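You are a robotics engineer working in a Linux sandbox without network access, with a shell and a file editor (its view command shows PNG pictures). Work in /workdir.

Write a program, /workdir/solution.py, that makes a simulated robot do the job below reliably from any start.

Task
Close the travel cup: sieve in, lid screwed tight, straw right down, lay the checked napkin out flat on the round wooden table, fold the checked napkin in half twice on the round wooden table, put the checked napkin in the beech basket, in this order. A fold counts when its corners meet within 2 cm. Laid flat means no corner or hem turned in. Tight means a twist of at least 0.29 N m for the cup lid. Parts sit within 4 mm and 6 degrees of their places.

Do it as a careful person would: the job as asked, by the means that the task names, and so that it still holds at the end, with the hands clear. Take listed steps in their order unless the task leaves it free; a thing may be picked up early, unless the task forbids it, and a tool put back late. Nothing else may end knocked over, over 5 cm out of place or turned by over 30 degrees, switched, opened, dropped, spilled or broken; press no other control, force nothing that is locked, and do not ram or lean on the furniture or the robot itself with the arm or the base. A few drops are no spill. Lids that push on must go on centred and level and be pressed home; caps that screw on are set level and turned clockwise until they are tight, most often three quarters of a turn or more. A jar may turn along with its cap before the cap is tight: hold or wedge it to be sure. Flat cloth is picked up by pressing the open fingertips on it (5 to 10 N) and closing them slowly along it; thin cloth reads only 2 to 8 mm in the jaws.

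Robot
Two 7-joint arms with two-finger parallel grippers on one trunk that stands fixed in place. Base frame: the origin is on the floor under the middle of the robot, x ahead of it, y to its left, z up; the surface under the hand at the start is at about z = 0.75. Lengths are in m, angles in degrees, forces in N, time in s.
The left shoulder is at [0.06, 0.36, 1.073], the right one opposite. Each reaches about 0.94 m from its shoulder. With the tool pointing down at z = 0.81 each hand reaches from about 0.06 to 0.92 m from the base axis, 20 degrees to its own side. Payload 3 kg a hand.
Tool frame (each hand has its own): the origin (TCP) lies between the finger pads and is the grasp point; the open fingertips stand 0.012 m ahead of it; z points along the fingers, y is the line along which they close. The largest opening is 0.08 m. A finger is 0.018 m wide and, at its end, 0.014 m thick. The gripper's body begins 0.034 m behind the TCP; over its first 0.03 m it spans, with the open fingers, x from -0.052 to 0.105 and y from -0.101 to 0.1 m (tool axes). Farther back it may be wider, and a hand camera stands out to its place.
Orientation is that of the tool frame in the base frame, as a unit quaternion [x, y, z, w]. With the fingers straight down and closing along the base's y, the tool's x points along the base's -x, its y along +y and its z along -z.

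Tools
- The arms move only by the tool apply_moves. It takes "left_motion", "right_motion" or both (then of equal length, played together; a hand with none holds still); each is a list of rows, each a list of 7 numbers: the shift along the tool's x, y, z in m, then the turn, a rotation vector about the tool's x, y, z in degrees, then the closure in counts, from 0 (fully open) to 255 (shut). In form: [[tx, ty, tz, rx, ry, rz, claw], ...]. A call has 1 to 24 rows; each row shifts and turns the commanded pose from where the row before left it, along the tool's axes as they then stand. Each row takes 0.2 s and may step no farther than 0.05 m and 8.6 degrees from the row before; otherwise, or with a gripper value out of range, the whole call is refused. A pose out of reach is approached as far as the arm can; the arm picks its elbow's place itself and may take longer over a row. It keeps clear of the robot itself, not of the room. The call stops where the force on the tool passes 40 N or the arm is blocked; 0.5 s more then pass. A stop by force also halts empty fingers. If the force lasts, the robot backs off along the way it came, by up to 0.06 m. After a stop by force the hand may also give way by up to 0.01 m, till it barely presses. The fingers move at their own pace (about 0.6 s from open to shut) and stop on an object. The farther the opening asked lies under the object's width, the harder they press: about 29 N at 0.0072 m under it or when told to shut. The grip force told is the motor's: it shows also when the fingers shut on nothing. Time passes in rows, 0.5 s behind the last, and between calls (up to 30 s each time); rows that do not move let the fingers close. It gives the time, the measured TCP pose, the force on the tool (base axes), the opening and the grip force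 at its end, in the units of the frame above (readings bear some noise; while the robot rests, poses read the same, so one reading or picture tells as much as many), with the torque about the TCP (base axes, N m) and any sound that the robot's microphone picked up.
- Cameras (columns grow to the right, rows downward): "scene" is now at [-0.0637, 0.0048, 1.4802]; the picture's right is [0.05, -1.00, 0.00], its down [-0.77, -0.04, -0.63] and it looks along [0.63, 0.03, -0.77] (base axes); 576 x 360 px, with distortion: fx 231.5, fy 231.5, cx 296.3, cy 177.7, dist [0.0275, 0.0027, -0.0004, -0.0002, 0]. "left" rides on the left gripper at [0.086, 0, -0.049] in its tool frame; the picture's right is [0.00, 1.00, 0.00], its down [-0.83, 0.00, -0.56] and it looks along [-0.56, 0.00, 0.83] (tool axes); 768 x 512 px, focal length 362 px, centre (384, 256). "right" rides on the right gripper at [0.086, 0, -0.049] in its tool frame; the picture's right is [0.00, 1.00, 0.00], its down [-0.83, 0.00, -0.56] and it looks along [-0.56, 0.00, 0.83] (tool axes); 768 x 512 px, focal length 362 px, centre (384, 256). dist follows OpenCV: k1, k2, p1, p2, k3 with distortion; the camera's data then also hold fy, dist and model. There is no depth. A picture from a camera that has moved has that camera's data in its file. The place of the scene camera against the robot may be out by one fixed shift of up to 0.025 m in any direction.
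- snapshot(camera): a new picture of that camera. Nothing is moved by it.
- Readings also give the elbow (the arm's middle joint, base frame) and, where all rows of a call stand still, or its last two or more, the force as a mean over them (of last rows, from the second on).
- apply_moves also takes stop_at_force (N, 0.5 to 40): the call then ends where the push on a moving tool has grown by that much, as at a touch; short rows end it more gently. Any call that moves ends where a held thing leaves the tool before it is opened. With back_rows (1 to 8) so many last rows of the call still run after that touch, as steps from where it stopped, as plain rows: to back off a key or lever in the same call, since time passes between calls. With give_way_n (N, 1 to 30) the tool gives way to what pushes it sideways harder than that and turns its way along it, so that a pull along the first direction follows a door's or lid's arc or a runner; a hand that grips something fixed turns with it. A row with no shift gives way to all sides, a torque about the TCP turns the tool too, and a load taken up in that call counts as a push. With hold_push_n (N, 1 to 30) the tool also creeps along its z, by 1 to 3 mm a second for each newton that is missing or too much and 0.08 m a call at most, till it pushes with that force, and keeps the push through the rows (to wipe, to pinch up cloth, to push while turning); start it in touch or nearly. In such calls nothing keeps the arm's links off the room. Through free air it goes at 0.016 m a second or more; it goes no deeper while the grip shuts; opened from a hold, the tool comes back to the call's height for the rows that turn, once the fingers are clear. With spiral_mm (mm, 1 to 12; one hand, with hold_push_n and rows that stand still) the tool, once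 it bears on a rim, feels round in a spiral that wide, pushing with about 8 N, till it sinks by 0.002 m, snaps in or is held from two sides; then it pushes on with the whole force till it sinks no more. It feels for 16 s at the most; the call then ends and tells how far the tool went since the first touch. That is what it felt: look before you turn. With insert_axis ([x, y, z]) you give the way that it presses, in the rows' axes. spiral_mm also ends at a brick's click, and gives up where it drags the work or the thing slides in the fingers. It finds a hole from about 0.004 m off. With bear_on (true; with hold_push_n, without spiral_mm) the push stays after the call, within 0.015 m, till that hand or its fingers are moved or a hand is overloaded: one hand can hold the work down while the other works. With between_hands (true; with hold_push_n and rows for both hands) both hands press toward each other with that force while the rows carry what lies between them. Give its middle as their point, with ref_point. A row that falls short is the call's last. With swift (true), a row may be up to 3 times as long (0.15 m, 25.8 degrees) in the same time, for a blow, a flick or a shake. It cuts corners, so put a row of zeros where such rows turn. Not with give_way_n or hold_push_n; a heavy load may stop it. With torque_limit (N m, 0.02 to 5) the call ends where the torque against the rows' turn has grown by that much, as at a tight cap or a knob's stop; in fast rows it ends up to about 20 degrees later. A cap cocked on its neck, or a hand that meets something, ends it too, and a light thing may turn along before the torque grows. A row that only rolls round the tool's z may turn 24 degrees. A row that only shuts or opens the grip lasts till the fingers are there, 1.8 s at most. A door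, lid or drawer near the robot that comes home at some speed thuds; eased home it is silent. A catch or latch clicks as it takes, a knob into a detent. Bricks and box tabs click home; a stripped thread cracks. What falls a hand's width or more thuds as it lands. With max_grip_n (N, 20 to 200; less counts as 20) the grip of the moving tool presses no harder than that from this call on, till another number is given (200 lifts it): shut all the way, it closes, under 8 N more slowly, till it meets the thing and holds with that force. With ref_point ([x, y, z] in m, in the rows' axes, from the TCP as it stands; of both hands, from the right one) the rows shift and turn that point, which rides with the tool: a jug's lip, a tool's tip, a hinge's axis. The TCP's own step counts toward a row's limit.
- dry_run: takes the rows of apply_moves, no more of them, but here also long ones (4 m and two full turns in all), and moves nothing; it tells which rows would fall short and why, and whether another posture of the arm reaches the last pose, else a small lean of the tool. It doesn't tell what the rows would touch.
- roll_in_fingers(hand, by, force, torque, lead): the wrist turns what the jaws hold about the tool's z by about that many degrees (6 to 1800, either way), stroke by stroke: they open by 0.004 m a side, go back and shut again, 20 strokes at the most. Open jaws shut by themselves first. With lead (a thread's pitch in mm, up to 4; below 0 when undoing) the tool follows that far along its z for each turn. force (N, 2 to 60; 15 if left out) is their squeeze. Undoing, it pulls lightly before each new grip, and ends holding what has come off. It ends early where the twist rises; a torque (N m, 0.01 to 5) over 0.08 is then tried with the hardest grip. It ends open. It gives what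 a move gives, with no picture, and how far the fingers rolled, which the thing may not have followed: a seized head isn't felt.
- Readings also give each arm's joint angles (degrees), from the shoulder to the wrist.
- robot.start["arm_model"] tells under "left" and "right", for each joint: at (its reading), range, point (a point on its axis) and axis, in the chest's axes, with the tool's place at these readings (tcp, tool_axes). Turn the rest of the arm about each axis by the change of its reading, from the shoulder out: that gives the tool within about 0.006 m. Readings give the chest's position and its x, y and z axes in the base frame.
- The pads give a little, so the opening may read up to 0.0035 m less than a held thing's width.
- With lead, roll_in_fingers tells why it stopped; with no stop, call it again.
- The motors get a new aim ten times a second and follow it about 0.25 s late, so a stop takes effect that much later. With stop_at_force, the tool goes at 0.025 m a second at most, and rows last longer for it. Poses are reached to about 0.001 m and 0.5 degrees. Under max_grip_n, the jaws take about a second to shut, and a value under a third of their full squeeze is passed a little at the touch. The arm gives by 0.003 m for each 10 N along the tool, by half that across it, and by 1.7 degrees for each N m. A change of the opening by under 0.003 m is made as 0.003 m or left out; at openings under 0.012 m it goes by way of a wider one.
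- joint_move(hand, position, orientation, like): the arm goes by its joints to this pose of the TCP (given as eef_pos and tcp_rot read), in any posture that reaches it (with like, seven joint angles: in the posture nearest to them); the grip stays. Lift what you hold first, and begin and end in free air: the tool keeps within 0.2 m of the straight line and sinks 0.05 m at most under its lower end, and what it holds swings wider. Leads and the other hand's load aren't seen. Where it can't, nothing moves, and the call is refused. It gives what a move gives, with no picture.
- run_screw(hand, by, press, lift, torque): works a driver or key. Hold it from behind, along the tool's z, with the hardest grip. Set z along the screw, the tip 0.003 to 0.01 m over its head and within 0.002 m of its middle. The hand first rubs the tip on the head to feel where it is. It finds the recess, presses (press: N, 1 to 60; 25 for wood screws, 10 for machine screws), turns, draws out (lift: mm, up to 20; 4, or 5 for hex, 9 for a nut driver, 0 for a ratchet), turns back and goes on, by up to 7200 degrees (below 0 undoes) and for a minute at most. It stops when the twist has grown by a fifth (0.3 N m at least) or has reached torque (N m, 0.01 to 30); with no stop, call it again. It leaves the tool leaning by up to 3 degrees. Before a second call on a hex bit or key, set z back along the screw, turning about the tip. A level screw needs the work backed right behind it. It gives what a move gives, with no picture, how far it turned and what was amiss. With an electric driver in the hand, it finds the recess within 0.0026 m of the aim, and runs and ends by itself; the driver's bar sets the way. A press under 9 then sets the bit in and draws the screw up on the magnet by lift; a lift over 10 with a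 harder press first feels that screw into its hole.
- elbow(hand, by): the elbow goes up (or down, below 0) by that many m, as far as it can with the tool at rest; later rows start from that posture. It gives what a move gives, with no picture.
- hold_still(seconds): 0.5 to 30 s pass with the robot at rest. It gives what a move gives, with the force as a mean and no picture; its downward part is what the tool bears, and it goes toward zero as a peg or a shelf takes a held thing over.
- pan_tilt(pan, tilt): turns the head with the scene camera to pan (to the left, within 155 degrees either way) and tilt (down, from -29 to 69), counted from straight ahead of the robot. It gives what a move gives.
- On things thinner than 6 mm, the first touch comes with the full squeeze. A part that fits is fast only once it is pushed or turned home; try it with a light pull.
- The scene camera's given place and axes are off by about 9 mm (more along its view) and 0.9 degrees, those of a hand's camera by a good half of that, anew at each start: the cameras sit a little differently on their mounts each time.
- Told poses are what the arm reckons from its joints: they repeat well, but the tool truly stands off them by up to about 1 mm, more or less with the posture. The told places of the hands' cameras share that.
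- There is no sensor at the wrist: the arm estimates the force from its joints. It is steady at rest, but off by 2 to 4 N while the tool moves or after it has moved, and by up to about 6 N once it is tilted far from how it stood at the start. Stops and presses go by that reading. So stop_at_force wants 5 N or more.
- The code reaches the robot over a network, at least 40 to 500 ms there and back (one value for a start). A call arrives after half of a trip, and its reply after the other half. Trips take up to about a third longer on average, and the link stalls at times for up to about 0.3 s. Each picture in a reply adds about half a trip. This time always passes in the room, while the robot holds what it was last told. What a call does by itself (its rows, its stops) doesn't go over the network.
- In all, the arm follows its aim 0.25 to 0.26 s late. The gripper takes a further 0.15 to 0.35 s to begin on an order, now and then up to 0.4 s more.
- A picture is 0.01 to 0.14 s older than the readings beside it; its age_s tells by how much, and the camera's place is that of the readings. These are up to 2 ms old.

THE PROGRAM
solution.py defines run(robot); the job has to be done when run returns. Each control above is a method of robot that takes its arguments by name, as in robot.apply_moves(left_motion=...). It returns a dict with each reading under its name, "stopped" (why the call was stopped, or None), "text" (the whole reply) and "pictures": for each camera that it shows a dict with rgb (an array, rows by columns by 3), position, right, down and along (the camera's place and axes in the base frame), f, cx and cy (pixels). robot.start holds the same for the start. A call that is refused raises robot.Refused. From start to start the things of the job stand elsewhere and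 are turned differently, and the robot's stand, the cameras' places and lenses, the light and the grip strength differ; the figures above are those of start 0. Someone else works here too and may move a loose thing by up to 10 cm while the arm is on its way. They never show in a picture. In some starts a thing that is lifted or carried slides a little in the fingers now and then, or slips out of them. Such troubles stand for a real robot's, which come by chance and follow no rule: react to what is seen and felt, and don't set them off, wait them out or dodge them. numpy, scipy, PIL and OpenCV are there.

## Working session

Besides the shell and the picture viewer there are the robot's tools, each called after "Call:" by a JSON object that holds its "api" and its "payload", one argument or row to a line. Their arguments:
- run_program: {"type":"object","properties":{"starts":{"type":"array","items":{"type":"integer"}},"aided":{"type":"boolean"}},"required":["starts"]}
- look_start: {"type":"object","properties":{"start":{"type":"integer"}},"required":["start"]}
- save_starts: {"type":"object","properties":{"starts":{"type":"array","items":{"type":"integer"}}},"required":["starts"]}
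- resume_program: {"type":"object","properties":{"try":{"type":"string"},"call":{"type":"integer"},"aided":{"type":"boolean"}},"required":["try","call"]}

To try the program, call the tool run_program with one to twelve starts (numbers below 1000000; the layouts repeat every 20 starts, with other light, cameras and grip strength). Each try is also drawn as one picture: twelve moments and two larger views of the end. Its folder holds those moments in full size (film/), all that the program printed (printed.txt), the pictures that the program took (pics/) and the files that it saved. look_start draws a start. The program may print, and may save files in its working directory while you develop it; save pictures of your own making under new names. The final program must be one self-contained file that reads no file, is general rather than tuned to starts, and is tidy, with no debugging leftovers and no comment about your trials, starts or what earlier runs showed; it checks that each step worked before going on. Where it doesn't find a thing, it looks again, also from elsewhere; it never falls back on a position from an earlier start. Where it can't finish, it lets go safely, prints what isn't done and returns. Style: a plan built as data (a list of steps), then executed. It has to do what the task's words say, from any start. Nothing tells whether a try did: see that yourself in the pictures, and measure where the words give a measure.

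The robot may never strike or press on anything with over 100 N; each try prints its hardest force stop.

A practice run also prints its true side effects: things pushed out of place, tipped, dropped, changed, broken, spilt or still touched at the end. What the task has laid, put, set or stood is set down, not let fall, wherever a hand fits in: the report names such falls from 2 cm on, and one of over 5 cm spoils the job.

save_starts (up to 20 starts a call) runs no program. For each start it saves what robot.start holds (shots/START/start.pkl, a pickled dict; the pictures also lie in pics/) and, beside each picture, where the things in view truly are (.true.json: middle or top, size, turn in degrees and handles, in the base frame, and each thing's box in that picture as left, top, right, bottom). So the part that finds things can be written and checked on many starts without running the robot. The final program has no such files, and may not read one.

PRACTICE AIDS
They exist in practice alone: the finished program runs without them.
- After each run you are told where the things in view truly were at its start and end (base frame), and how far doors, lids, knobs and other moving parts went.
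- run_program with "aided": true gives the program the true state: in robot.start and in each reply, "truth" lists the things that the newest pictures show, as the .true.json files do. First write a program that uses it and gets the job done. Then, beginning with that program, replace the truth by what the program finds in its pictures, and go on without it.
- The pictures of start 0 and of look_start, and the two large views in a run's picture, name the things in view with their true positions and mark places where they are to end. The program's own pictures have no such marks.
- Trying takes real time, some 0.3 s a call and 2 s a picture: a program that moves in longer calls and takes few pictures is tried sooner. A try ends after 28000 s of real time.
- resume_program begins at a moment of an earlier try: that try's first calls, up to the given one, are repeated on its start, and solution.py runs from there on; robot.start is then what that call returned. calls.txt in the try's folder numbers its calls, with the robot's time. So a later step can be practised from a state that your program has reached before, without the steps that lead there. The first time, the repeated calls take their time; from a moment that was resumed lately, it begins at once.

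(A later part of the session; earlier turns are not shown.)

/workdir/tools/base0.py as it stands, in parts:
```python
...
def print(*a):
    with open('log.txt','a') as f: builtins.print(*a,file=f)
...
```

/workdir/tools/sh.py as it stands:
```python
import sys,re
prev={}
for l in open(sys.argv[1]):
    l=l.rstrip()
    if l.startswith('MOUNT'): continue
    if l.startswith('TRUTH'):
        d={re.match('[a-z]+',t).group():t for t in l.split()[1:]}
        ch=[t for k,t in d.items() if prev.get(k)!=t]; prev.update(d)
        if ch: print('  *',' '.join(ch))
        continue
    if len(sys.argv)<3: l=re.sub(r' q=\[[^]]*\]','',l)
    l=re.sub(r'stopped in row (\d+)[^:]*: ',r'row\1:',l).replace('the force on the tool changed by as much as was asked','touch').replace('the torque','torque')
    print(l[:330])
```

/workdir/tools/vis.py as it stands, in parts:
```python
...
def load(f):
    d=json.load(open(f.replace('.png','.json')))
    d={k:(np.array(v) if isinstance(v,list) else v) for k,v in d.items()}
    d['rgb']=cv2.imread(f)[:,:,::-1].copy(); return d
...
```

View /workdir/tmp/m.png

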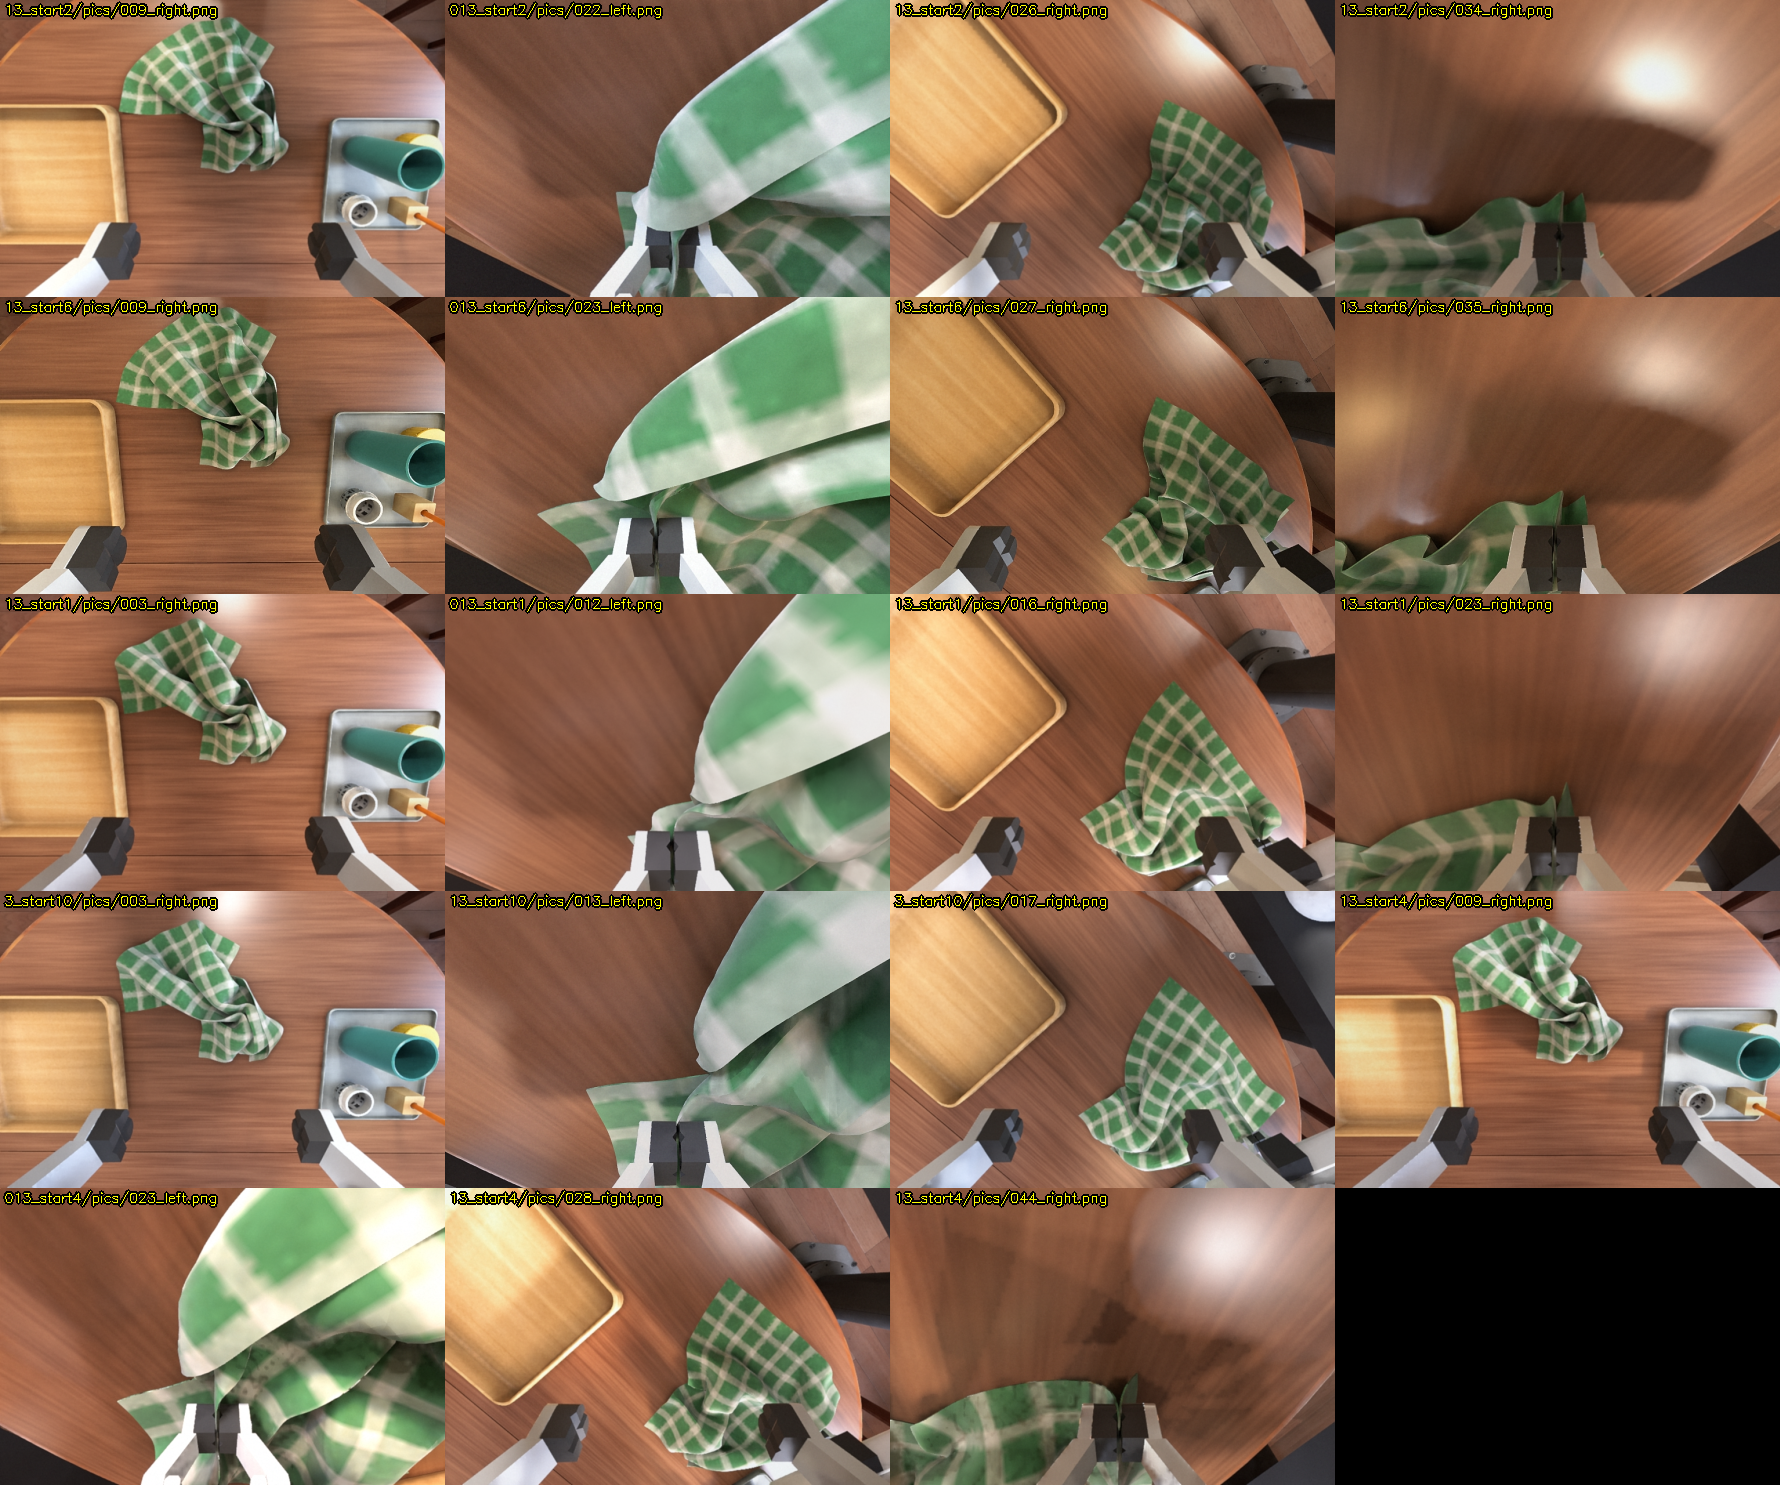

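```bash
cd /workdir; cat tools/kin.py; python3 - <<'E'
import pickle
s=pickle.load(open('shots/0/start.pkl','rb'))
for h in ('left','right'):
    m=s['arm_model'][h]; print(h,[j['range'] for j in m['joints']] if 'joints' in m else m)
E
python3 tools/sh.py runs/013_start10/log.txt q | grep "^t=.* r " | sed -n 3,9p | cut -c1-220; echo; python3 tools/sh.py runs/013_start3/log.txt q | grep -A200 "SAY FLAT" | cut -c1-250 | sed 's/ T=[^ ]*//' | head -150
```

```text
import pickle,numpy as np,sys
from scipy.spatial.transform import Rotation as Rot
from scipy.optimize import least_squares
sys.path.insert(0,'/workdir/tools')
from base1 import frame,u
M=pickle.load(open('/workdir/shots/0/start.pkl','rb'))['arm_model']
def fk(h,q):
    m=M[h]; R=np.eye(3); t=np.zeros(3); pts=[]
    for a,p,ax,x in zip(m['at'],m['point'],m['axis'],q):
        pts.append(R@p+t)
        Q=Rot.from_rotvec(np.array(ax)*(x-a),degrees=True).as_matrix(); t=t+R@(p-Q@p); R=R@Q
    return R@m['tcp']+t+[0,0,1.073],R@np.array(m['tool_axes']).T,np.array(pts)+[0,0,1.073]
def ik(h,p,R,q0,wt=0.0002):
    lo,hi=np.array(M[h]['range']).T
    def f(q):
        a,A,_=fk(h,q); return np.r_[a-p,0.2*Rot.from_matrix(A@R.T).as_rotvec(),wt*np.radians(q-q0)]
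    r=least_squares(f,np.clip(q0,lo+3,hi-3),bounds=(lo+2,hi-2)); return r.x,np.linalg.norm(r.fun[:6])
left {'at': [10.97, -6.04, 6.54, 121.24, 0.75, 64.76, 17.15], 'range': [[-164.0, 164.0], [-99.0, 99.0], [-164.0, 164.0], [6.0, 174.0], [-164.0, 164.0], [-33.0, 179.0], [-209.0, 119.0]], 'point': [[0.06, 0.36, 0.0], [0.06, 0.36, 0.0], [0.0274, 0.3663, 0.3142], [0.1056, 0.3416, 0.3229], [0.4708, 0.2278, 0.2337], [0.4708, 0.2278, 0.2337], [0.5549, 0.2018, 0.1267]], 'axis': [[0.0, 0.0, -1.0], [0.1903, 0.9817, 0.0], [0.1032, -0.02, -0.9945], [0.3002, 0.9538, 0.012], [-0.8643, 0.2667, 0.4265], [0.2949, 0.9555, 0.0001], [0.0, -0.0001, 1.0]], 'slides': [False, False, False, False, False, False, False], 'tcp': [0.5549, 0.2018, 0.0267], 'tool_axes': [[-1.0, 0.0, 0.0], [0.0, 1.0, 0.0001], [0.0, 0.0001, -1.0]]}
right {'at': [5.41, -18.47, 8.49, 127.53, 2.83, 70.8, 12.55], 'range': [[-164.0, 164.0], [-99.0, 99.0], [-164.0, 164.0], [6.0, 174.0], [-164.0, 164.0], [-33.0, 179.0], [-209.0, 119.0]], 'point': [[0.06, -0.36, 0.0], [0.06, -0.36, 0.0], [-0.0397, -0.3694, 0.2997], [0.0362, -0.35, 0.3256], [0.4158, -0.2614, 0.2769], [0.4158, -0.2614, 0.2769], [0.5016, -0.2424, 0.1699]], 'axis': [[0.0, 0.0, 1.0], [-0.0942, 0.9956, 0.0], [-0.3154, -0.0298, 0.9485], [-0.2327, 0.9714, -0.0468], [0.9217, 0.2049, -0.3294], [-0.2171, 0.9762, -0.0002], [-0.0004, -0.0003, -1.0]], 'slides': [False, False, False, False, False, False, False], 'tcp': [0.5016, -0.2424, 0.0699], 'tool_axes': [[-1.0, 0.0002, 0.0004], [0.0002, 1.0, -0.0003], [-0.0004, -0.0003, -1.0]]}
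t=7.9 r [0.4503,-0.4489,1.0302] az=180 e=[0.3,1.1,0.2][0.2,0.1,-0.0] F=[-0.6,-0.2,1.2] T=-0.04 w=0.0801 g=0.1 q=[-3,-8,-8,132,-5,80,-8]
t=27.5 r [0.4205,-0.3762,0.9728] az=230 e=[0.2,-0.4,0.0][-0.0,0.0,0.1] F=[-0.7,0.2,1.3] T=0.04 w=0.0801 g=0.1 q=[5,-16,-2,150,-17,61,-36]
t=30.2 r [0.3696,-0.4196,0.8999] az=290 e=[-0.4,0.4,-0.1][0.1,-0.1,0.1] F=[0.1,0.4,1.8] T=-0.01 w=0.0801 g=0.1 q=[10,-23,-26,170,-18,32,-108]
t=31.8 r [0.3397,-0.3787,0.8475] az=286 e=[9.9,-14.1,86.0][1.3,0.1,-0.1] F=[-0.5,-0.3,1.4] T=-0.03 w=0.042 g=0.0 q=[44,-22,-65,174,-54,25,-75]
t=33.0 r [0.34,-0.3786,0.8426] az=286 e=[0.3,0.1,-4.9][0.0,-0.0,0.2] F=[-1.7,-0.4,1.7] T=-0.1 w=0.042 g=0.0 q=[45,-20,-66,174,-53,23,-75]
t=34.6 r [0.3395,-0.3786,0.8393] az=286 e=[-0.3,0.1,-0.3][0.0,-0.0,0.2] F=[-1.0,1.0,1.5] T=0.01 w=0.0 g=23.2 q=[46,-19,-67,174,-53,22,-75]
t=35.4 r [0.3394,-0.3787,0.8296] az=286 e=[-0.4,0.0,51.6][0.0,0.4,0.1] F=[-1.0,-0.6,0.4] T=0.02 w=0.0 g=23.3 q=[48,-14,-68,174,-49,17,-77]

SAY FLAT 0.95 0.745 [[738,-194],[731,-526],[407,-528],[411,-210]]
t=75.7 l [0.4206,-0.2001,0.9793] az=90 e=[0.6,-0.1,-0.7][0.0,0.1,-0.1] F=[-0.7,0.2,0.2] w=0.0794 g=0.0 q=[43,26,16,97,-8,58,-28]
t=75.7 r [0.4195,-0.5299,0.9198] az=270 e=[-0.5,0.1,-0.2][0.1,-0.0,0.2] F=[2.3,-0.5,-1.7] w=0.0798 g=0.1 q=[-3,-11,-23,156,-7,34,-110]
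t=78.5 l [0.4384,-0.2227,0.7636] az=89 e=[0.6,0.6,2.1][-0.2,0.0,-0.2] F=[-0.9,0.7,3.4] w=0.0422 g=0.2 q=[46,51,12,89,-15,41,-25]
t=79.9 l [0.4392,-0.2239,0.7636] az=89 e=[0.8,-1.2,0.0][-0.1,-0.1,-0.4] F=[1.1,1.2,9.1] w=0.0422 g=0.4 q=[46,51,12,89,-15,41,-26]
t=86.1 l [0.4393,-0.2248,0.7637] az=89 e=[0.9,-2.1,3.1][-0.3,0.3,-0.2] F=[1.3,0.6,9.6] w=0.0042 g=5.9 q=[47,52,12,89,-15,41,-25]
SAY weak 0.0042 5.9
t=92.9 l [0.439,-0.2243,0.7637] az=89 e=[0.6,-1.6,1.0][0.1,0.3,-0.4] F=[0.3,-0.4,10.1] w=0.0027 g=6.7 q=[47,51,12,89,-15,40,-25]
SAY weak 0.0027 6.7
t=100.0 l [0.4387,-0.2242,0.7636] az=90 e=[0.3,-1.5,-1.1][0.2,0.1,0.1] F=[0.1,1.2,7.1] w=0.0025 g=4.9 q=[47,51,12,89,-15,41,-25]
t=101.1 l [0.4385,-0.2227,0.7732] az=89 e=[0.1,0.0,-4.8][0.1,-0.1,0.1] F=[-0.1,0.8,-0.8] w=0.0025 g=4.0 q=[46,50,13,89,-14,42,-25]
t=104.2 r [0.4345,-0.515,0.7633] az=269 e=[0.3,0.3,1.8][0.1,0.0,0.2] F=[1.1,-0.6,4.0] w=0.0422 g=0.0 q=[-9,21,-8,152,23,8,-129]
t=105.6 r [0.4346,-0.515,0.7632] az=269 e=[0.1,0.0,-0.1][0.1,-0.1,0.1] F=[0.4,0.5,10.0] w=0.0424 g=0.3 q=[-9,21,-8,152,23,8,-129]
t=111.5 r [0.4343,-0.5153,0.7632] az=269 e=[-0.2,-0.3,3.0][0.1,0.1,-0.1] F=[-0.4,0.0,7.8] w=0.0021 g=34.8 q=[-9,21,-8,152,23,8,-129]
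t=112.5 r [0.4337,-0.5148,0.777] az=269 e=[-0.8,0.2,-1.0][0.1,-0.2,-0.1] F=[1.9,-1.5,0.2] w=0.0021 g=34.9 q=[-6,18,-12,153,20,10,-126]
t=118.9 l [0.4161,-0.3047,1.0707] az=136 e=[7.8,29.9,1.7][-11.2,-0.9,1.7] F=[1.3,0.1,-0.2] w=0.0025 g=4.1 q=[56,43,11,56,-8,82,21]
t=118.9 r [0.6395,-0.5009,1.0689] az=321 e=[-13.5,-7.4,-0.1][-6.0,-0.1,0.0] F=[0.0,-1.5,0.3] w=0.0021 g=34.7 q=[-20,9,7,108,-1,64,-154]
SAY short l 0.031
SAY short r 0.015
t=120.5 l [0.4161,-0.3047,1.0707] az=136 e=[0.0,0.0,0.0][0.4,-0.1,0.0] F=[1.4,0.0,-0.6] w=0.0025 g=4.2 q=[56,43,11,56,-8,82,21]
t=120.5 r [0.6394,-0.5009,1.069] az=321 e=[-0.1,0.0,0.1][0.3,0.1,0.1] F=[0.2,-1.8,-1.2] w=0.0021 g=34.9 q=[-20,8,7,108,-1,64,-154]
NAP scene [[417,-273,771],[645,-501,770],[647,-517,1041],[405,-308,1045]] 0.1 1.073 [[651,-511,1073],[417,-273,771],[405,-308,1045],[647,-517,1041]]
t=122.6 l [0.4127,-0.3189,1.0697] az=141 e=[-96.4,-139.4,190.7][-5.7,0.5,-0.7] F=[0.4,-0.4,-0.7] w=0.0025 g=3.8 q=[57,46,10,51,-8,83,26]
t=122.6 r [0.6533,-0.494,1.0693] az=327 e=[-100.5,-155.6,190.3][0.4,-0.1,0.0] F=[0.6,-2.0,-0.7] w=0.0021 g=35.1 q=[-27,11,15,105,-3,64,-158]
SAY short l 0.255
SAY short r 0.266
NAP left [[413,-285,770],[659,-496,770],[662,-510,1041],[403,-323,1044]] 0.1 1.073 [[666,-502,1073],[413,-285,770],[403,-323,1044],[662,-510,1041]]
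NAP right [[414,-286,770],[659,-495,770],[662,-510,1041],[403,-323,1044]] 0.09 1.073 [[666,-502,1073],[414,-286,770],[403,-323,1044],[662,-510,1041]]
SAY hem [3,19] -7 322
t=128.4 l [0.4568,-0.2597,0.7799] az=140 e=[0.1,-0.4,-0.1][0.2,0.1,-0.0] F=[0.6,-0.3,-0.6] w=0.0025 g=4.4 q=[51,56,8,76,-9,48,22]
t=128.4 r [0.6786,-0.4471,0.7809] az=320 e=[-0.0,1.6,0.9][0.1,-0.1,0.0] F=[0.9,-1.2,0.7] w=0.0021 g=35.2 q=[-21,40,13,109,-16,34,-138]
NAP left [[404,-293,751],[660,-498,752],[685,-466,753],[447,-262,753]] 0.48 0.784 [[753,-361,758],[494,-175,751],[395,-308,751],[660,-498,752]]
NAP right [[404,-293,751],[660,-498,752],[685,-466,753],[447,-262,753]] 0.48 0.785 [[753,-361,758],[494,-175,751],[395,-308,751],[660,-498,752]]
t=133.2 l [0.4228,-0.299,0.8002] az=140 e=[-0.1,-0.1,0.2][0.2,0.1,-0.0] F=[1.1,0.6,0.8] w=0.0424 g=0.0 q=[55,57,8,71,-9,52,25]
t=133.2 r [0.6451,-0.4879,0.8013] az=320 e=[0.2,0.3,1.3][0.1,-0.1,0.0] F=[-0.1,-1.3,-2.0] w=0.042 g=0.1 q=[-27,34,14,115,-15,32,-142]
t=134.8 l [0.423,-0.2993,0.9392] az=140 e=[0.1,-0.4,-0.8][0.2,-0.2,-0.3] F=[1.2,0.2,-0.4] w=0.08 g=0.1 q=[54,45,10,71,-8,64,24]
t=134.8 r [0.644,-0.4875,0.9401] az=320 e=[-0.9,0.7,0.1][0.2,0.2,-0.2] F=[1.2,-0.8,-1.6] w=0.0794 g=0.0 q=[-31,18,19,116,-8,47,-146]
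t=142.6 l [0.3603,0.0298,0.9995] az=90 e=[0.3,-0.2,-0.5][0.2,0.0,0.0] F=[-0.2,-0.1,-0.5] w=0.08 g=0.0 q=[35,-12,13,143,4,48,-45]
t=142.6 r [0.6041,-0.3694,1.0315] az=180 e=[-0.7,0.6,1.5][0.0,0.1,-0.1] F=[1.9,-0.6,0.0] w=0.0794 g=0.1 q=[-10,16,10,100,-3,88,1]
NAP right [[402,-294,751],[657,-503,752],[643,-496,751],[418,-307,757]] 0.45 0.78 [[745,-379,751],[481,-188,751],[394,-309,751],[657,-503,752]]
SAY FOLD1 [[0,-21],[-4,15]] 0.78
t=147.1 r [0.4457,-0.3045,0.7645] az=230 e=[-0.2,0.3,3.0][0.4,0.1,0.0] F=[0.5,-0.6,5.5] w=0.0 g=24.7 q=[-1,19,6,155,-16,6,-30]
t=148.5 r [0.4457,-0.3045,0.7646] az=230 e=[-0.2,0.3,3.1][0.4,0.1,0.2] F=[0.0,-0.3,3.0] w=0.0 g=24.9 q=[-1,19,6,155,-16,6,-30]
t=149.9 r [0.4308,-0.2917,0.7643] az=230 e=[0.9,0.1,2.1][0.2,0.3,0.1] F=[3.3,-1.9,6.7] w=0.0 g=25.0 q=[2,18,4,157,-17,4,-27]
t=151.1 r [0.4292,-0.292,0.8196] az=230 e=[-0.7,-0.2,-0.4][0.3,0.2,0.2] F=[3.4,-1.2,-1.5] w=0.0 g=24.5 q=[-7,6,16,160,-6,14,-35]
t=154.6 r [0.6417,-0.4673,0.7642] az=275 e=[0.9,0.8,2.7][0.2,0.2,0.1] F=[0.4,-0.3,6.6] w=0.0 g=24.2 q=[-24,38,13,116,-17,28,-94]
t=156.0 r [0.6417,-0.4672,0.7642] az=275 e=[0.9,0.9,2.7][0.2,0.3,0.0] F=[0.0,-0.3,8.4] w=0.0 g=24.3 q=[-24,38,13,116,-17,28,-94]
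t=157.4 r [0.6553,-0.4741,0.7639] az=275 e=[0.5,1.0,2.1][0.2,0.2,0.0] F=[-2.5,-0.7,8.1] w=0.0 g=24.5 q=[-24,40,13,112,-16,30,-95]
t=158.6 r [0.6541,-0.4746,0.8181] az=275 e=[-0.7,0.5,-1.9][0.2,0.1,0.1] F=[1.5,-1.7,-0.3] w=0.0 g=24.9 q=[-26,33,15,115,-14,34,-96]
t=163.3 r [0.6048,-0.3701,1.0306] az=180 e=[-0.0,-0.1,0.6][0.1,0.2,-0.1] F=[2.4,-1.3,-0.5] w=0.08 g=0.0 q=[-12,16,12,100,-3,87,1]
NAP right [[396,-296,751],[655,-504,752],[634,-500,751],[413,-311,760]] 0.47 0.774 [[743,-380,751],[473,-186,751],[388,-310,751],[655,-504,752]]
SAY SLID [[0,-23],[-11,19]] 0.774
t=166.6 l [0.42,-0.05,0.9791] az=51 e=[0.0,0.0,-0.9][-0.3,-0.3,0.1] F=[0.8,0.8,-0.5] w=0.08 g=0.0 q=[36,6,13,125,-2,49,-79]
t=166.6 r [0.4003,-0.4,0.9202] az=232 e=[0.3,0.0,0.2][0.5,0.0,-0.1] F=[1.1,-1.0,-0.5] w=0.08 g=0.1 q=[-12,-20,6,166,3,34,-61]
t=169.4 r [0.4361,-0.3107,0.7675] az=231 e=[1.0,-0.0,1.5][0.2,0.3,0.0] F=[-1.0,0.2,5.3] w=0.0458 g=0.1 q=[-4,18,10,155,6,12,-51]
t=170.8 r [0.4358,-0.3106,0.7671] az=231 e=[0.7,0.1,1.1][0.2,0.7,-0.2] F=[-0.2,-0.3,8.8] w=0.0458 g=0.0 q=[-4,18,10,155,5,11,-51]
t=172.3 r [0.4464,-0.319,0.7675] az=231 e=[0.5,0.4,2.7][0.3,0.7,-0.1] F=[-1.2,0.5,9.0] w=0.0456 g=0.0 q=[-4,18,9,153,5,12,-52]
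t=174.5 r [0.445,-0.3186,0.7646] az=232 e=[0.3,-0.1,3.5][0.5,-0.5,0.4] F=[0.4,0.1,5.4] w=0.046 g=0.0 q=[8,19,-2,156,-2,5,-44] row6:the force on the tool passed its limit at 40 N (the readings are from after the stop) ['stops so far: 1,the har
t=177.3 r [0.4454,-0.3186,0.7647] az=232 e=[0.4,0.0,0.1][0.1,0.4,0.0] F=[1.1,-1.8,0.9] w=0.0023 g=26.2 q=[8,19,-2,156,-2,4,-44] row2:the force on the tool passed its limit at 40 N (the readings are from after the stop) ['stops so far: 2,the ha
t=178.3 r [0.4459,-0.3186,0.7771] az=232 e=[0.5,0.0,-0.9][0.0,-0.2,-0.1] F=[0.8,-0.5,0.3] w=0.0023 g=26.2 q=[6,16,0,156,-1,8,-45]  ['stops so far: 2,the hardest at 40 N']
t=179.3 r [0.4462,-0.3187,0.7944] az=232 e=[0.8,-0.1,-0.6][0.0,-0.1,-0.1] F=[0.8,-1.3,-0.6] w=0.0023 g=26.3 q=[6,12,0,157,-1,11,-45]  ['stops so far: 2,the hardest at 40 N']
NAP right [[413,-308,751],[656,-504,752],[634,-500,751],[444,-333,772]] 0.46 0.796 [[745,-382,751],[473,-194,751],[403,-322,751],[656,-504,752]]
SAY two 2 [[0,-23],[-11,19]] 0.0023 [1,22]
t=180.9 r [0.4457,-0.3185,0.7772] az=232 e=[0.3,0.1,-0.8][0.0,-0.1,-0.1] F=[0.9,0.1,-0.7] w=0.0023 g=26.1 q=[6,16,0,156,-1,8,-44]  ['stops so far: 2,the hardest at 40 N']
t=182.3 r [0.446,-0.3181,0.7644] az=232 e=[0.6,0.5,1.4][0.0,0.1,-0.1] F=[1.3,0.2,3.2] w=0.0023 g=26.5 q=[6,19,0,155,-2,6,-44]  ['stops so far: 2,the hardest at 40 N']
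t=185.1 r [0.4279,-0.303,0.7638] az=232 e=[2.0,-0.1,0.8][-0.2,0.2,-0.2] F=[5.6,-1.2,6.5] w=0.0496 g=0.1 q=[9,18,0,158,-1,4,-42]  ['stops so far: 2,the hardest at 40 N']
t=186.7 r [0.4264,-0.3034,0.7993] az=231 e=[0.5,-0.5,-0.7][-0.4,0.2,-0.2] F=[1.7,-0.4,-1.5] w=0.0498 g=0.0 q=[8,10,0,160,-1,10,-42]  ['stops so far: 2,the hardest at 40 N']
t=187.9 r [0.4261,-0.3031,0.8497] az=232 e=[0.2,-0.2,-0.3][0.2,0.2,-0.2] F=[0.9,-2.1,-0.7] w=0.0796 g=0.2 q=[8,-1,1,162,0,19,-43]  ['stops so far: 2,the hardest at 40 N']
NAP right [[400,-298,751],[656,-504,752],[635,-500,751],[414,-316,754]] 0.47 0.773 [[745,-381,751],[473,-187,751],[391,-313,751],[656,-504,752]]
t=190.6 r [0.4267,-0.3017,0.7634] az=231 e=[0.6,0.6,1.9][0.2,-0.2,0.4] F=[0.1,-3.0,8.2] w=0.0695 g=0.0 q=[10,18,-2,159,-10,2,-34]  ['stops so far: 2,the hardest at 40 N']
t=192.1 r [0.4268,-0.3018,0.7633] az=231 e=[0.7,0.5,1.8][0.2,-0.3,0.5] F=[-0.8,-1.4,8.7] w=0.0697 g=0.2 q=[9,18,-2,159,-10,2,-34]  ['stops so far: 2,the hardest at 40 N']
t=193.5 r [0.427,-0.3014,0.7635] az=231 e=[0.9,0.9,3.2][-0.0,-0.0,0.3] F=[1.4,0.3,5.1] w=0.0199 g=0.2 q=[11,18,-4,159,-10,2,-33] row1:the force on the tool passed its limit at 40 N (the readings are from after the stop) ['stops so far: 3,the h
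SAY weak 0.0199 0.2
t=200.3 r [0.4269,-0.3016,0.7647] az=231 e=[-0.1,-0.2,-0.8][0.2,-0.3,-0.1] F=[0.7,-1.4,0.6] w=0.0032 g=11.8 q=[11,18,-3,159,-10,2,-33]  ['stops so far: 3,the hardest at 40 N']
t=201.5 r [0.4262,-0.3015,0.7779] az=231 e=[-0.8,-0.1,-0.1][0.0,-0.3,-0.1] F=[0.5,-0.3,0.0] w=0.0032 g=10.8 q=[4,15,3,159,-8,7,-36]  ['stops so far: 3,the hardest at 40 N']
t=202.5 r [0.4261,-0.302,0.7944] az=231 e=[-0.9,-0.6,-0.6][0.0,-0.3,-0.1] F=[0.3,-0.8,-0.6] w=0.0032 g=11.4 q=[2,11,5,160,-6,10,-37]  ['stops so far: 3,the hardest at 40 N']
NAP right [[392,-313,780],[638,-497,752],[617,-490,751],[416,-316,799]] 0.44 0.811 [[728,-376,751],[453,-188,764],[392,-313,780],[638,-497,752]]
SAY two 3 [[-5,-22],[-11,19]] 0.0032 [30,49]
t=204.0 r [0.4268,-0.3015,0.7777] az=231 e=[-0.2,-0.1,-0.3][0.0,-0.3,-0.1] F=[1.1,-0.2,1.2] w=0.0032 g=11.2 q=[4,15,3,159,-8,7,-36]  ['stops so far: 3,the hardest at 40 N']
t=207.6 l [0.5113,-0.2101,0.7638] az=51 e=[-0.7,-0.4,2.3][-0.2,-0.2,-0.1] F=[0.5,1.9,5.3] w=0.0519 g=0.1 q=[40,57,15,79,-17,46,-69]  ['stops so far: 3,the hardest at 40 N']
t=209.0 l [0.5114,-0.2106,0.7637] az=51 e=[-0.6,-0.9,2.2][-0.2,-0.3,-0.2] F=[0.0,3.5,11.0] w=0.0521 g=0.0 q=[40,57,15,78,-17,46,-69]  ['stops so far: 3,the hardest at 40 N']
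t=212.0 l [0.5112,-0.211,0.7636] az=51 e=[-0.8,-1.3,2.9][-0.3,0.0,-0.3] F=[0.2,1.1,10.0] w=0.0021 g=35.2 q=[40,57,15,79,-17,46,-69]  ['stops so far: 3,the hardest at 40 N']
t=213.0 l [0.5112,-0.2096,0.7742] az=51 e=[-0.8,0.1,-3.8][-0.2,-0.3,0.0] F=[-0.4,0.6,-1.8] w=0.0021 g=35.1 q=[39,56,16,79,-18,48,-68]  ['stops so far: 3,the hardest at 40 N']
t=217.5 l [0.5444,-0.2395,0.9641] az=47 e=[149.4,58.0,-94.9][-42.6,-0.3,-0.2] F=[-0.3,-0.3,-1.2] w=0.0021 g=35.5 q=[18,77,84,56,-75,92,-60]  ['stops so far: 3,the hardest at 40 N']
t=217.5 r [0.4596,-0.3319,0.9696] az=227 e=[64.6,90.6,-89.4][-42.6,-0.2,-0.1] F=[1.7,-0.2,-1.3] w=0.0032 g=11.4 q=[0,-17,5,153,2,44,-45]  ['stops so far: 3,the hardest at 40 N']
SAY short l 0.186
SAY short r 0.143
t=219.2 l [0.5442,-0.2396,0.9642] az=47 e=[-0.2,-0.1,0.1][0.0,0.0,0.0] F=[-0.8,-0.2,-0.9] w=0.0021 g=35.0 q=[18,77,84,56,-75,92,-60]  ['stops so far: 3,the hardest at 40 N']
t=219.2 r [0.4597,-0.3317,0.9694] az=227 e=[0.1,0.2,-0.2][0.0,0.0,0.0] F=[1.7,-0.2,-1.5] w=0.0032 g=11.0 q=[0,-16,5,153,2,44,-45]  ['stops so far: 3,the hardest at 40 N']
NAP scene [[426,-356,961],[580,-402,752],[556,-397,752],[448,-344,975]] 0.21 0.986 [[665,-278,751],[513,-229,938],[426,-356,961],[580,-402,752]]
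t=222.2 l [0.5359,-0.2425,0.9698] az=49 e=[-44.1,55.0,100.8][-40.6,-7.6,9.6] F=[-1.6,-0.7,-0.3] w=0.0021 g=34.7 q=[18,76,84,56,-75,93,-57]  ['stops so far: 3,the hardest at 40 N']
t=222.2 r [0.4495,-0.3448,0.9821] az=233 e=[-130.5,77.7,113.1][-36.7,-0.1,0.2] F=[0.9,1.5,0.7] w=0.0032 g=11.5 q=[43,-26,-42,153,-23,49,-34]  ['stops so far: 3,the hardest at 40 N']
SAY short l 0.123
SAY short r 0.189
NAP left [[419,-372,973],[572,-399,752],[546,-398,751],[440,-358,987]] 0.2 0.998 [[643,-267,751],[503,-234,952],[419,-372,973],[572,-399,752]]
NAP right [[419,-372,973],[572,-399,752],[546,-398,751],[440,-358,987]] 0.2 0.998 [[643,-267,751],[503,-234,952],[419,-372,973],[572,-399,752]]
SAY hem2 [159,-39] [26,-1,1] 0.062
t=225.8 l [0.5641,-0.2774,0.9059] az=75 e=[-52.9,-16.9,125.9][-14.7,-4.2,3.5] F=[-0.5,0.3,-1.1] w=0.0021 g=35.6 q=[22,82,79,51,-79,79,-33]  ['stops so far: 3,the hardest at 40 N']
t=225.8 r [0.5426,-0.4011,0.9012] az=260 e=[-74.4,-15.6,121.2][-10.4,-0.0,-0.2] F=[0.3,-1.4,0.9] w=0.0032 g=11.4 q=[94,-36,-100,137,-50,49,-50]  ['stops so far: 3,the hardest at 40 N']
SAY short l 0.138
SAY short r 0.143
NAP left [[520,-434,893],[571,-399,752],[548,-397,751],[540,-417,906]] 0.18 0.917 [[644,-267,753],[576,-220,761],[464,-344,767],[520,-434,893]]
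NAP right [[519,-433,893],[571,-399,752],[548,-397,751],[539,-417,906]] 0.18 0.917 [[644,-267,753],[576,-220,761],[464,-344,767],[519,-433,893]]
t=234.9 l [0.4842,-0.2776,0.8006] az=75 e=[0.1,-0.2,0.6][-0.1,-0.1,-0.1] F=[0.3,0.6,-1.5] w=0.0699 g=0.1 q=[18,80,65,71,-75,64,-20]  ['stops so far: 3,the hardest at 40 N']
t=234.9 r [0.4633,-0.4005,0.8] az=260 e=[0.7,0.6,0.0][0.0,0.0,0.2] F=[0.7,-0.9,-0.5] w=0.0699 g=0.1 q=[100,-35,-117,148,-68,34,-38]  ['stops so far: 3,the hardest at 40 N']
t=236.6 l [0.4842,-0.2775,0.9401] az=75 e=[0.1,-0.1,0.1][-0.1,0.0,0.3] F=[0.2,-0.2,-1.7] w=0.0779 g=0.0 q=[16,69,72,72,-68,74,-22]  ['stops so far: 3,the hardest at 40 N']
t=236.6 r [0.4633,-0.401,0.9402] az=260 e=[0.7,0.1,0.2][0.0,0.2,-0.0] F=[1.0,0.6,-0.5] w=0.0781 g=0.0 q=[65,-37,-74,151,-47,52,-51]  ['stops so far: 3,the hardest at 40 N']
t=241.8 l [0.3602,0.0293,1.0011] az=90 e=[0.2,-0.7,1.1][-0.2,0.0,0.2] F=[-0.4,-0.2,-0.7] w=0.0779 g=0.1 q=[-49,57,105,138,-57,75,-1]  ['stops so far: 3,the hardest at 40 N']
t=241.8 r [0.6059,-0.3692,1.0299] az=180 e=[1.1,0.8,-0.1][0.1,-0.0,0.1] F=[-0.1,-0.8,1.2] w=0.0781 g=0.0 q=[128,-29,-119,99,-21,91,15]  ['stops so far: 3,the hardest at 40 N']
NAP right [[448,-422,751],[500,-399,750],[477,-398,752],[463,-424,766]] 0.2 0.798 [[580,-274,752],[516,-222,758],[401,-344,767],[484,-435,751]]
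SAY FOLD2 [[-24,-11],[28,12],[5,13],[-9,-13]] 0.798
t=246.1 r [0.5807,-0.3325,0.9503] az=270 e=[0.7,0.2,0.3][0.0,0.1,-0.1] F=[2.1,-0.7,-0.3] w=0.0781 g=0.2 q=[103,-34,-97,129,-43,55,-57]  ['stops so far: 3,the hardest at 40 N']
t=249.5 r [0.5464,-0.3328,0.7659] az=270 e=[0.4,-0.1,4.4][-0.2,0.5,-0.2] F=[-6.5,-3.7,14.6] w=0.0788 g=0.0 q=[124,-46,-127,130,-64,41,-44]  ['stops so far: 3,the hardest at 40 N']
t=251.0 r [0.5472,-0.3325,0.7661] az=270 e=[1.2,0.2,4.6][-0.2,0.4,-0.2] F=[-3.3,-1.4,11.4] w=0.0794 g=0.0 q=[124,-46,-127,130,-64,41,-44]  ['stops so far: 3,the hardest at 40 N']
t=255.2 r [0.5095,-0.3318,0.7661] az=270 e=[1.9,0.9,2.9][0.2,0.2,0.2] F=[1.1,-0.2,11.1] w=0.0047 g=8.8 q=[120,-44,-126,137,-66,38,-42]  ['stops so far: 3,the hardest at 40 N']
SAY weak 0.0047 8.8
t=262.2 r [0.5079,-0.332,0.7662] az=270 e=[0.3,0.7,1.0][0.1,0.0,0.1] F=[0.7,-0.4,7.4] w=0.0029 g=6.9 q=[120,-44,-126,137,-66,38,-42]  ['stops so far: 3,the hardest at 40 N']
SAY weak 0.0029 6.9
t=269.2 r [0.5081,-0.3327,0.7669] az=270 e=[0.5,0.0,-0.3][0.1,-0.1,0.1] F=[0.2,-1.0,2.7] w=0.0029 g=4.5 q=[120,-44,-126,137,-66,39,-42]  ['stops so far: 3,the hardest at 40 N']
t=270.2 r [0.5077,-0.3328,0.7774] az=270 e=[0.1,-0.1,-0.6][0.0,0.2,0.0] F=[1.3,-0.9,0.7] w=0.0029 g=4.7 q=[119,-41,-125,139,-69,35,-40]  ['stops so far: 3,the hardest at 40 N']
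SAY four 0.0029
t=277.8 r [0.5755,-0.6559,0.9689] az=270 e=[0.5,0.1,-1.1][0.0,0.0,-0.0] F=[1.8,-0.3,0.0] w=0.0029 g=4.3 q=[84,-45,-102,112,-49,66,-89]  ['stops so far: 3,the hardest at 40 N']
NAP scene [[536,-646,797],[518,-560,764],[623,-701,901],[565,-702,866]] 0.14 0.992 [[623,-701,901],[562,-519,792],[530,-532,771],[580,-727,934]]
t=281.4 r [0.6095,-0.6553,0.7836] az=270 e=[0.5,0.7,-1.4][0.0,-0.1,0.1] F=[-0.9,-0.5,1.8] w=0.0029 g=4.5 q=[100,-62,-123,104,-65,55,-82]  ['stops so far: 3,the hardest at 40 N']
NAP right [[537,-648,797],[507,-563,757],[673,-676,756],[564,-701,755]] 0.19 0.811 [[673,-676,756],[562,-520,785],[513,-548,758],[569,-714,763]]
t=284.5 r [0.6298,-0.6554,0.8487] az=270 e=[0.8,0.6,-1.3][0.2,-0.1,-0.1] F=[-0.1,0.5,-1.2] w=0.0599 g=0.0 q=[100,-57,-118,102,-59,60,-84]  ['stops so far: 3,the hardest at 40 N']
t=288.5 r [0.6981,-0.6557,0.9687] az=180 e=[1.0,0.3,-1.3][0.2,0.1,0.1] F=[0.1,-0.4,-0.6] w=0.0599 g=0.1 q=[139,-62,-134,44,-44,108,-11]  ['stops so far: 3,the hardest at 40 N']
NAP right [[535,-643,798],[506,-562,765],[718,-664,756],[568,-709,756]] 0.23 0.813 [[718,-664,756],[551,-513,784],[512,-548,767],[568,-719,767]]
SAY BASKET [[-47,2],[-76,83],[136,-19],[-14,-64]] 0.813
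```

```bash
cd /workdir && ls && wc -l tools/*.py tmp/e13.py tmp/e9.py && ls runs | tail -30
```

```text
__pycache__
pics
runs
shots
solution.py
start0
tmp
tools
  152 tools/base0.py
  111 tools/base1.py
   38 tools/cloth1.py
   17 tools/kin.py
   17 tools/montage.py
   13 tools/sh.py
   28 tools/vis.py
  145 tmp/e13.py
   74 tmp/e9.py
  595 total
010_start3
010_start4
010_start5
010_start6
010_start8
011_start4
012_start0
012_start1
012_start10
012_start14
012_start15
012_start2
012_start3
012_start4
012_start5
012_start6
012_start8
012_start9
013_start0
013_start1
013_start10
013_start14
013_start15
013_start2
013_start3
013_start4
013_start5
013_start6
013_start8
013_start9
```

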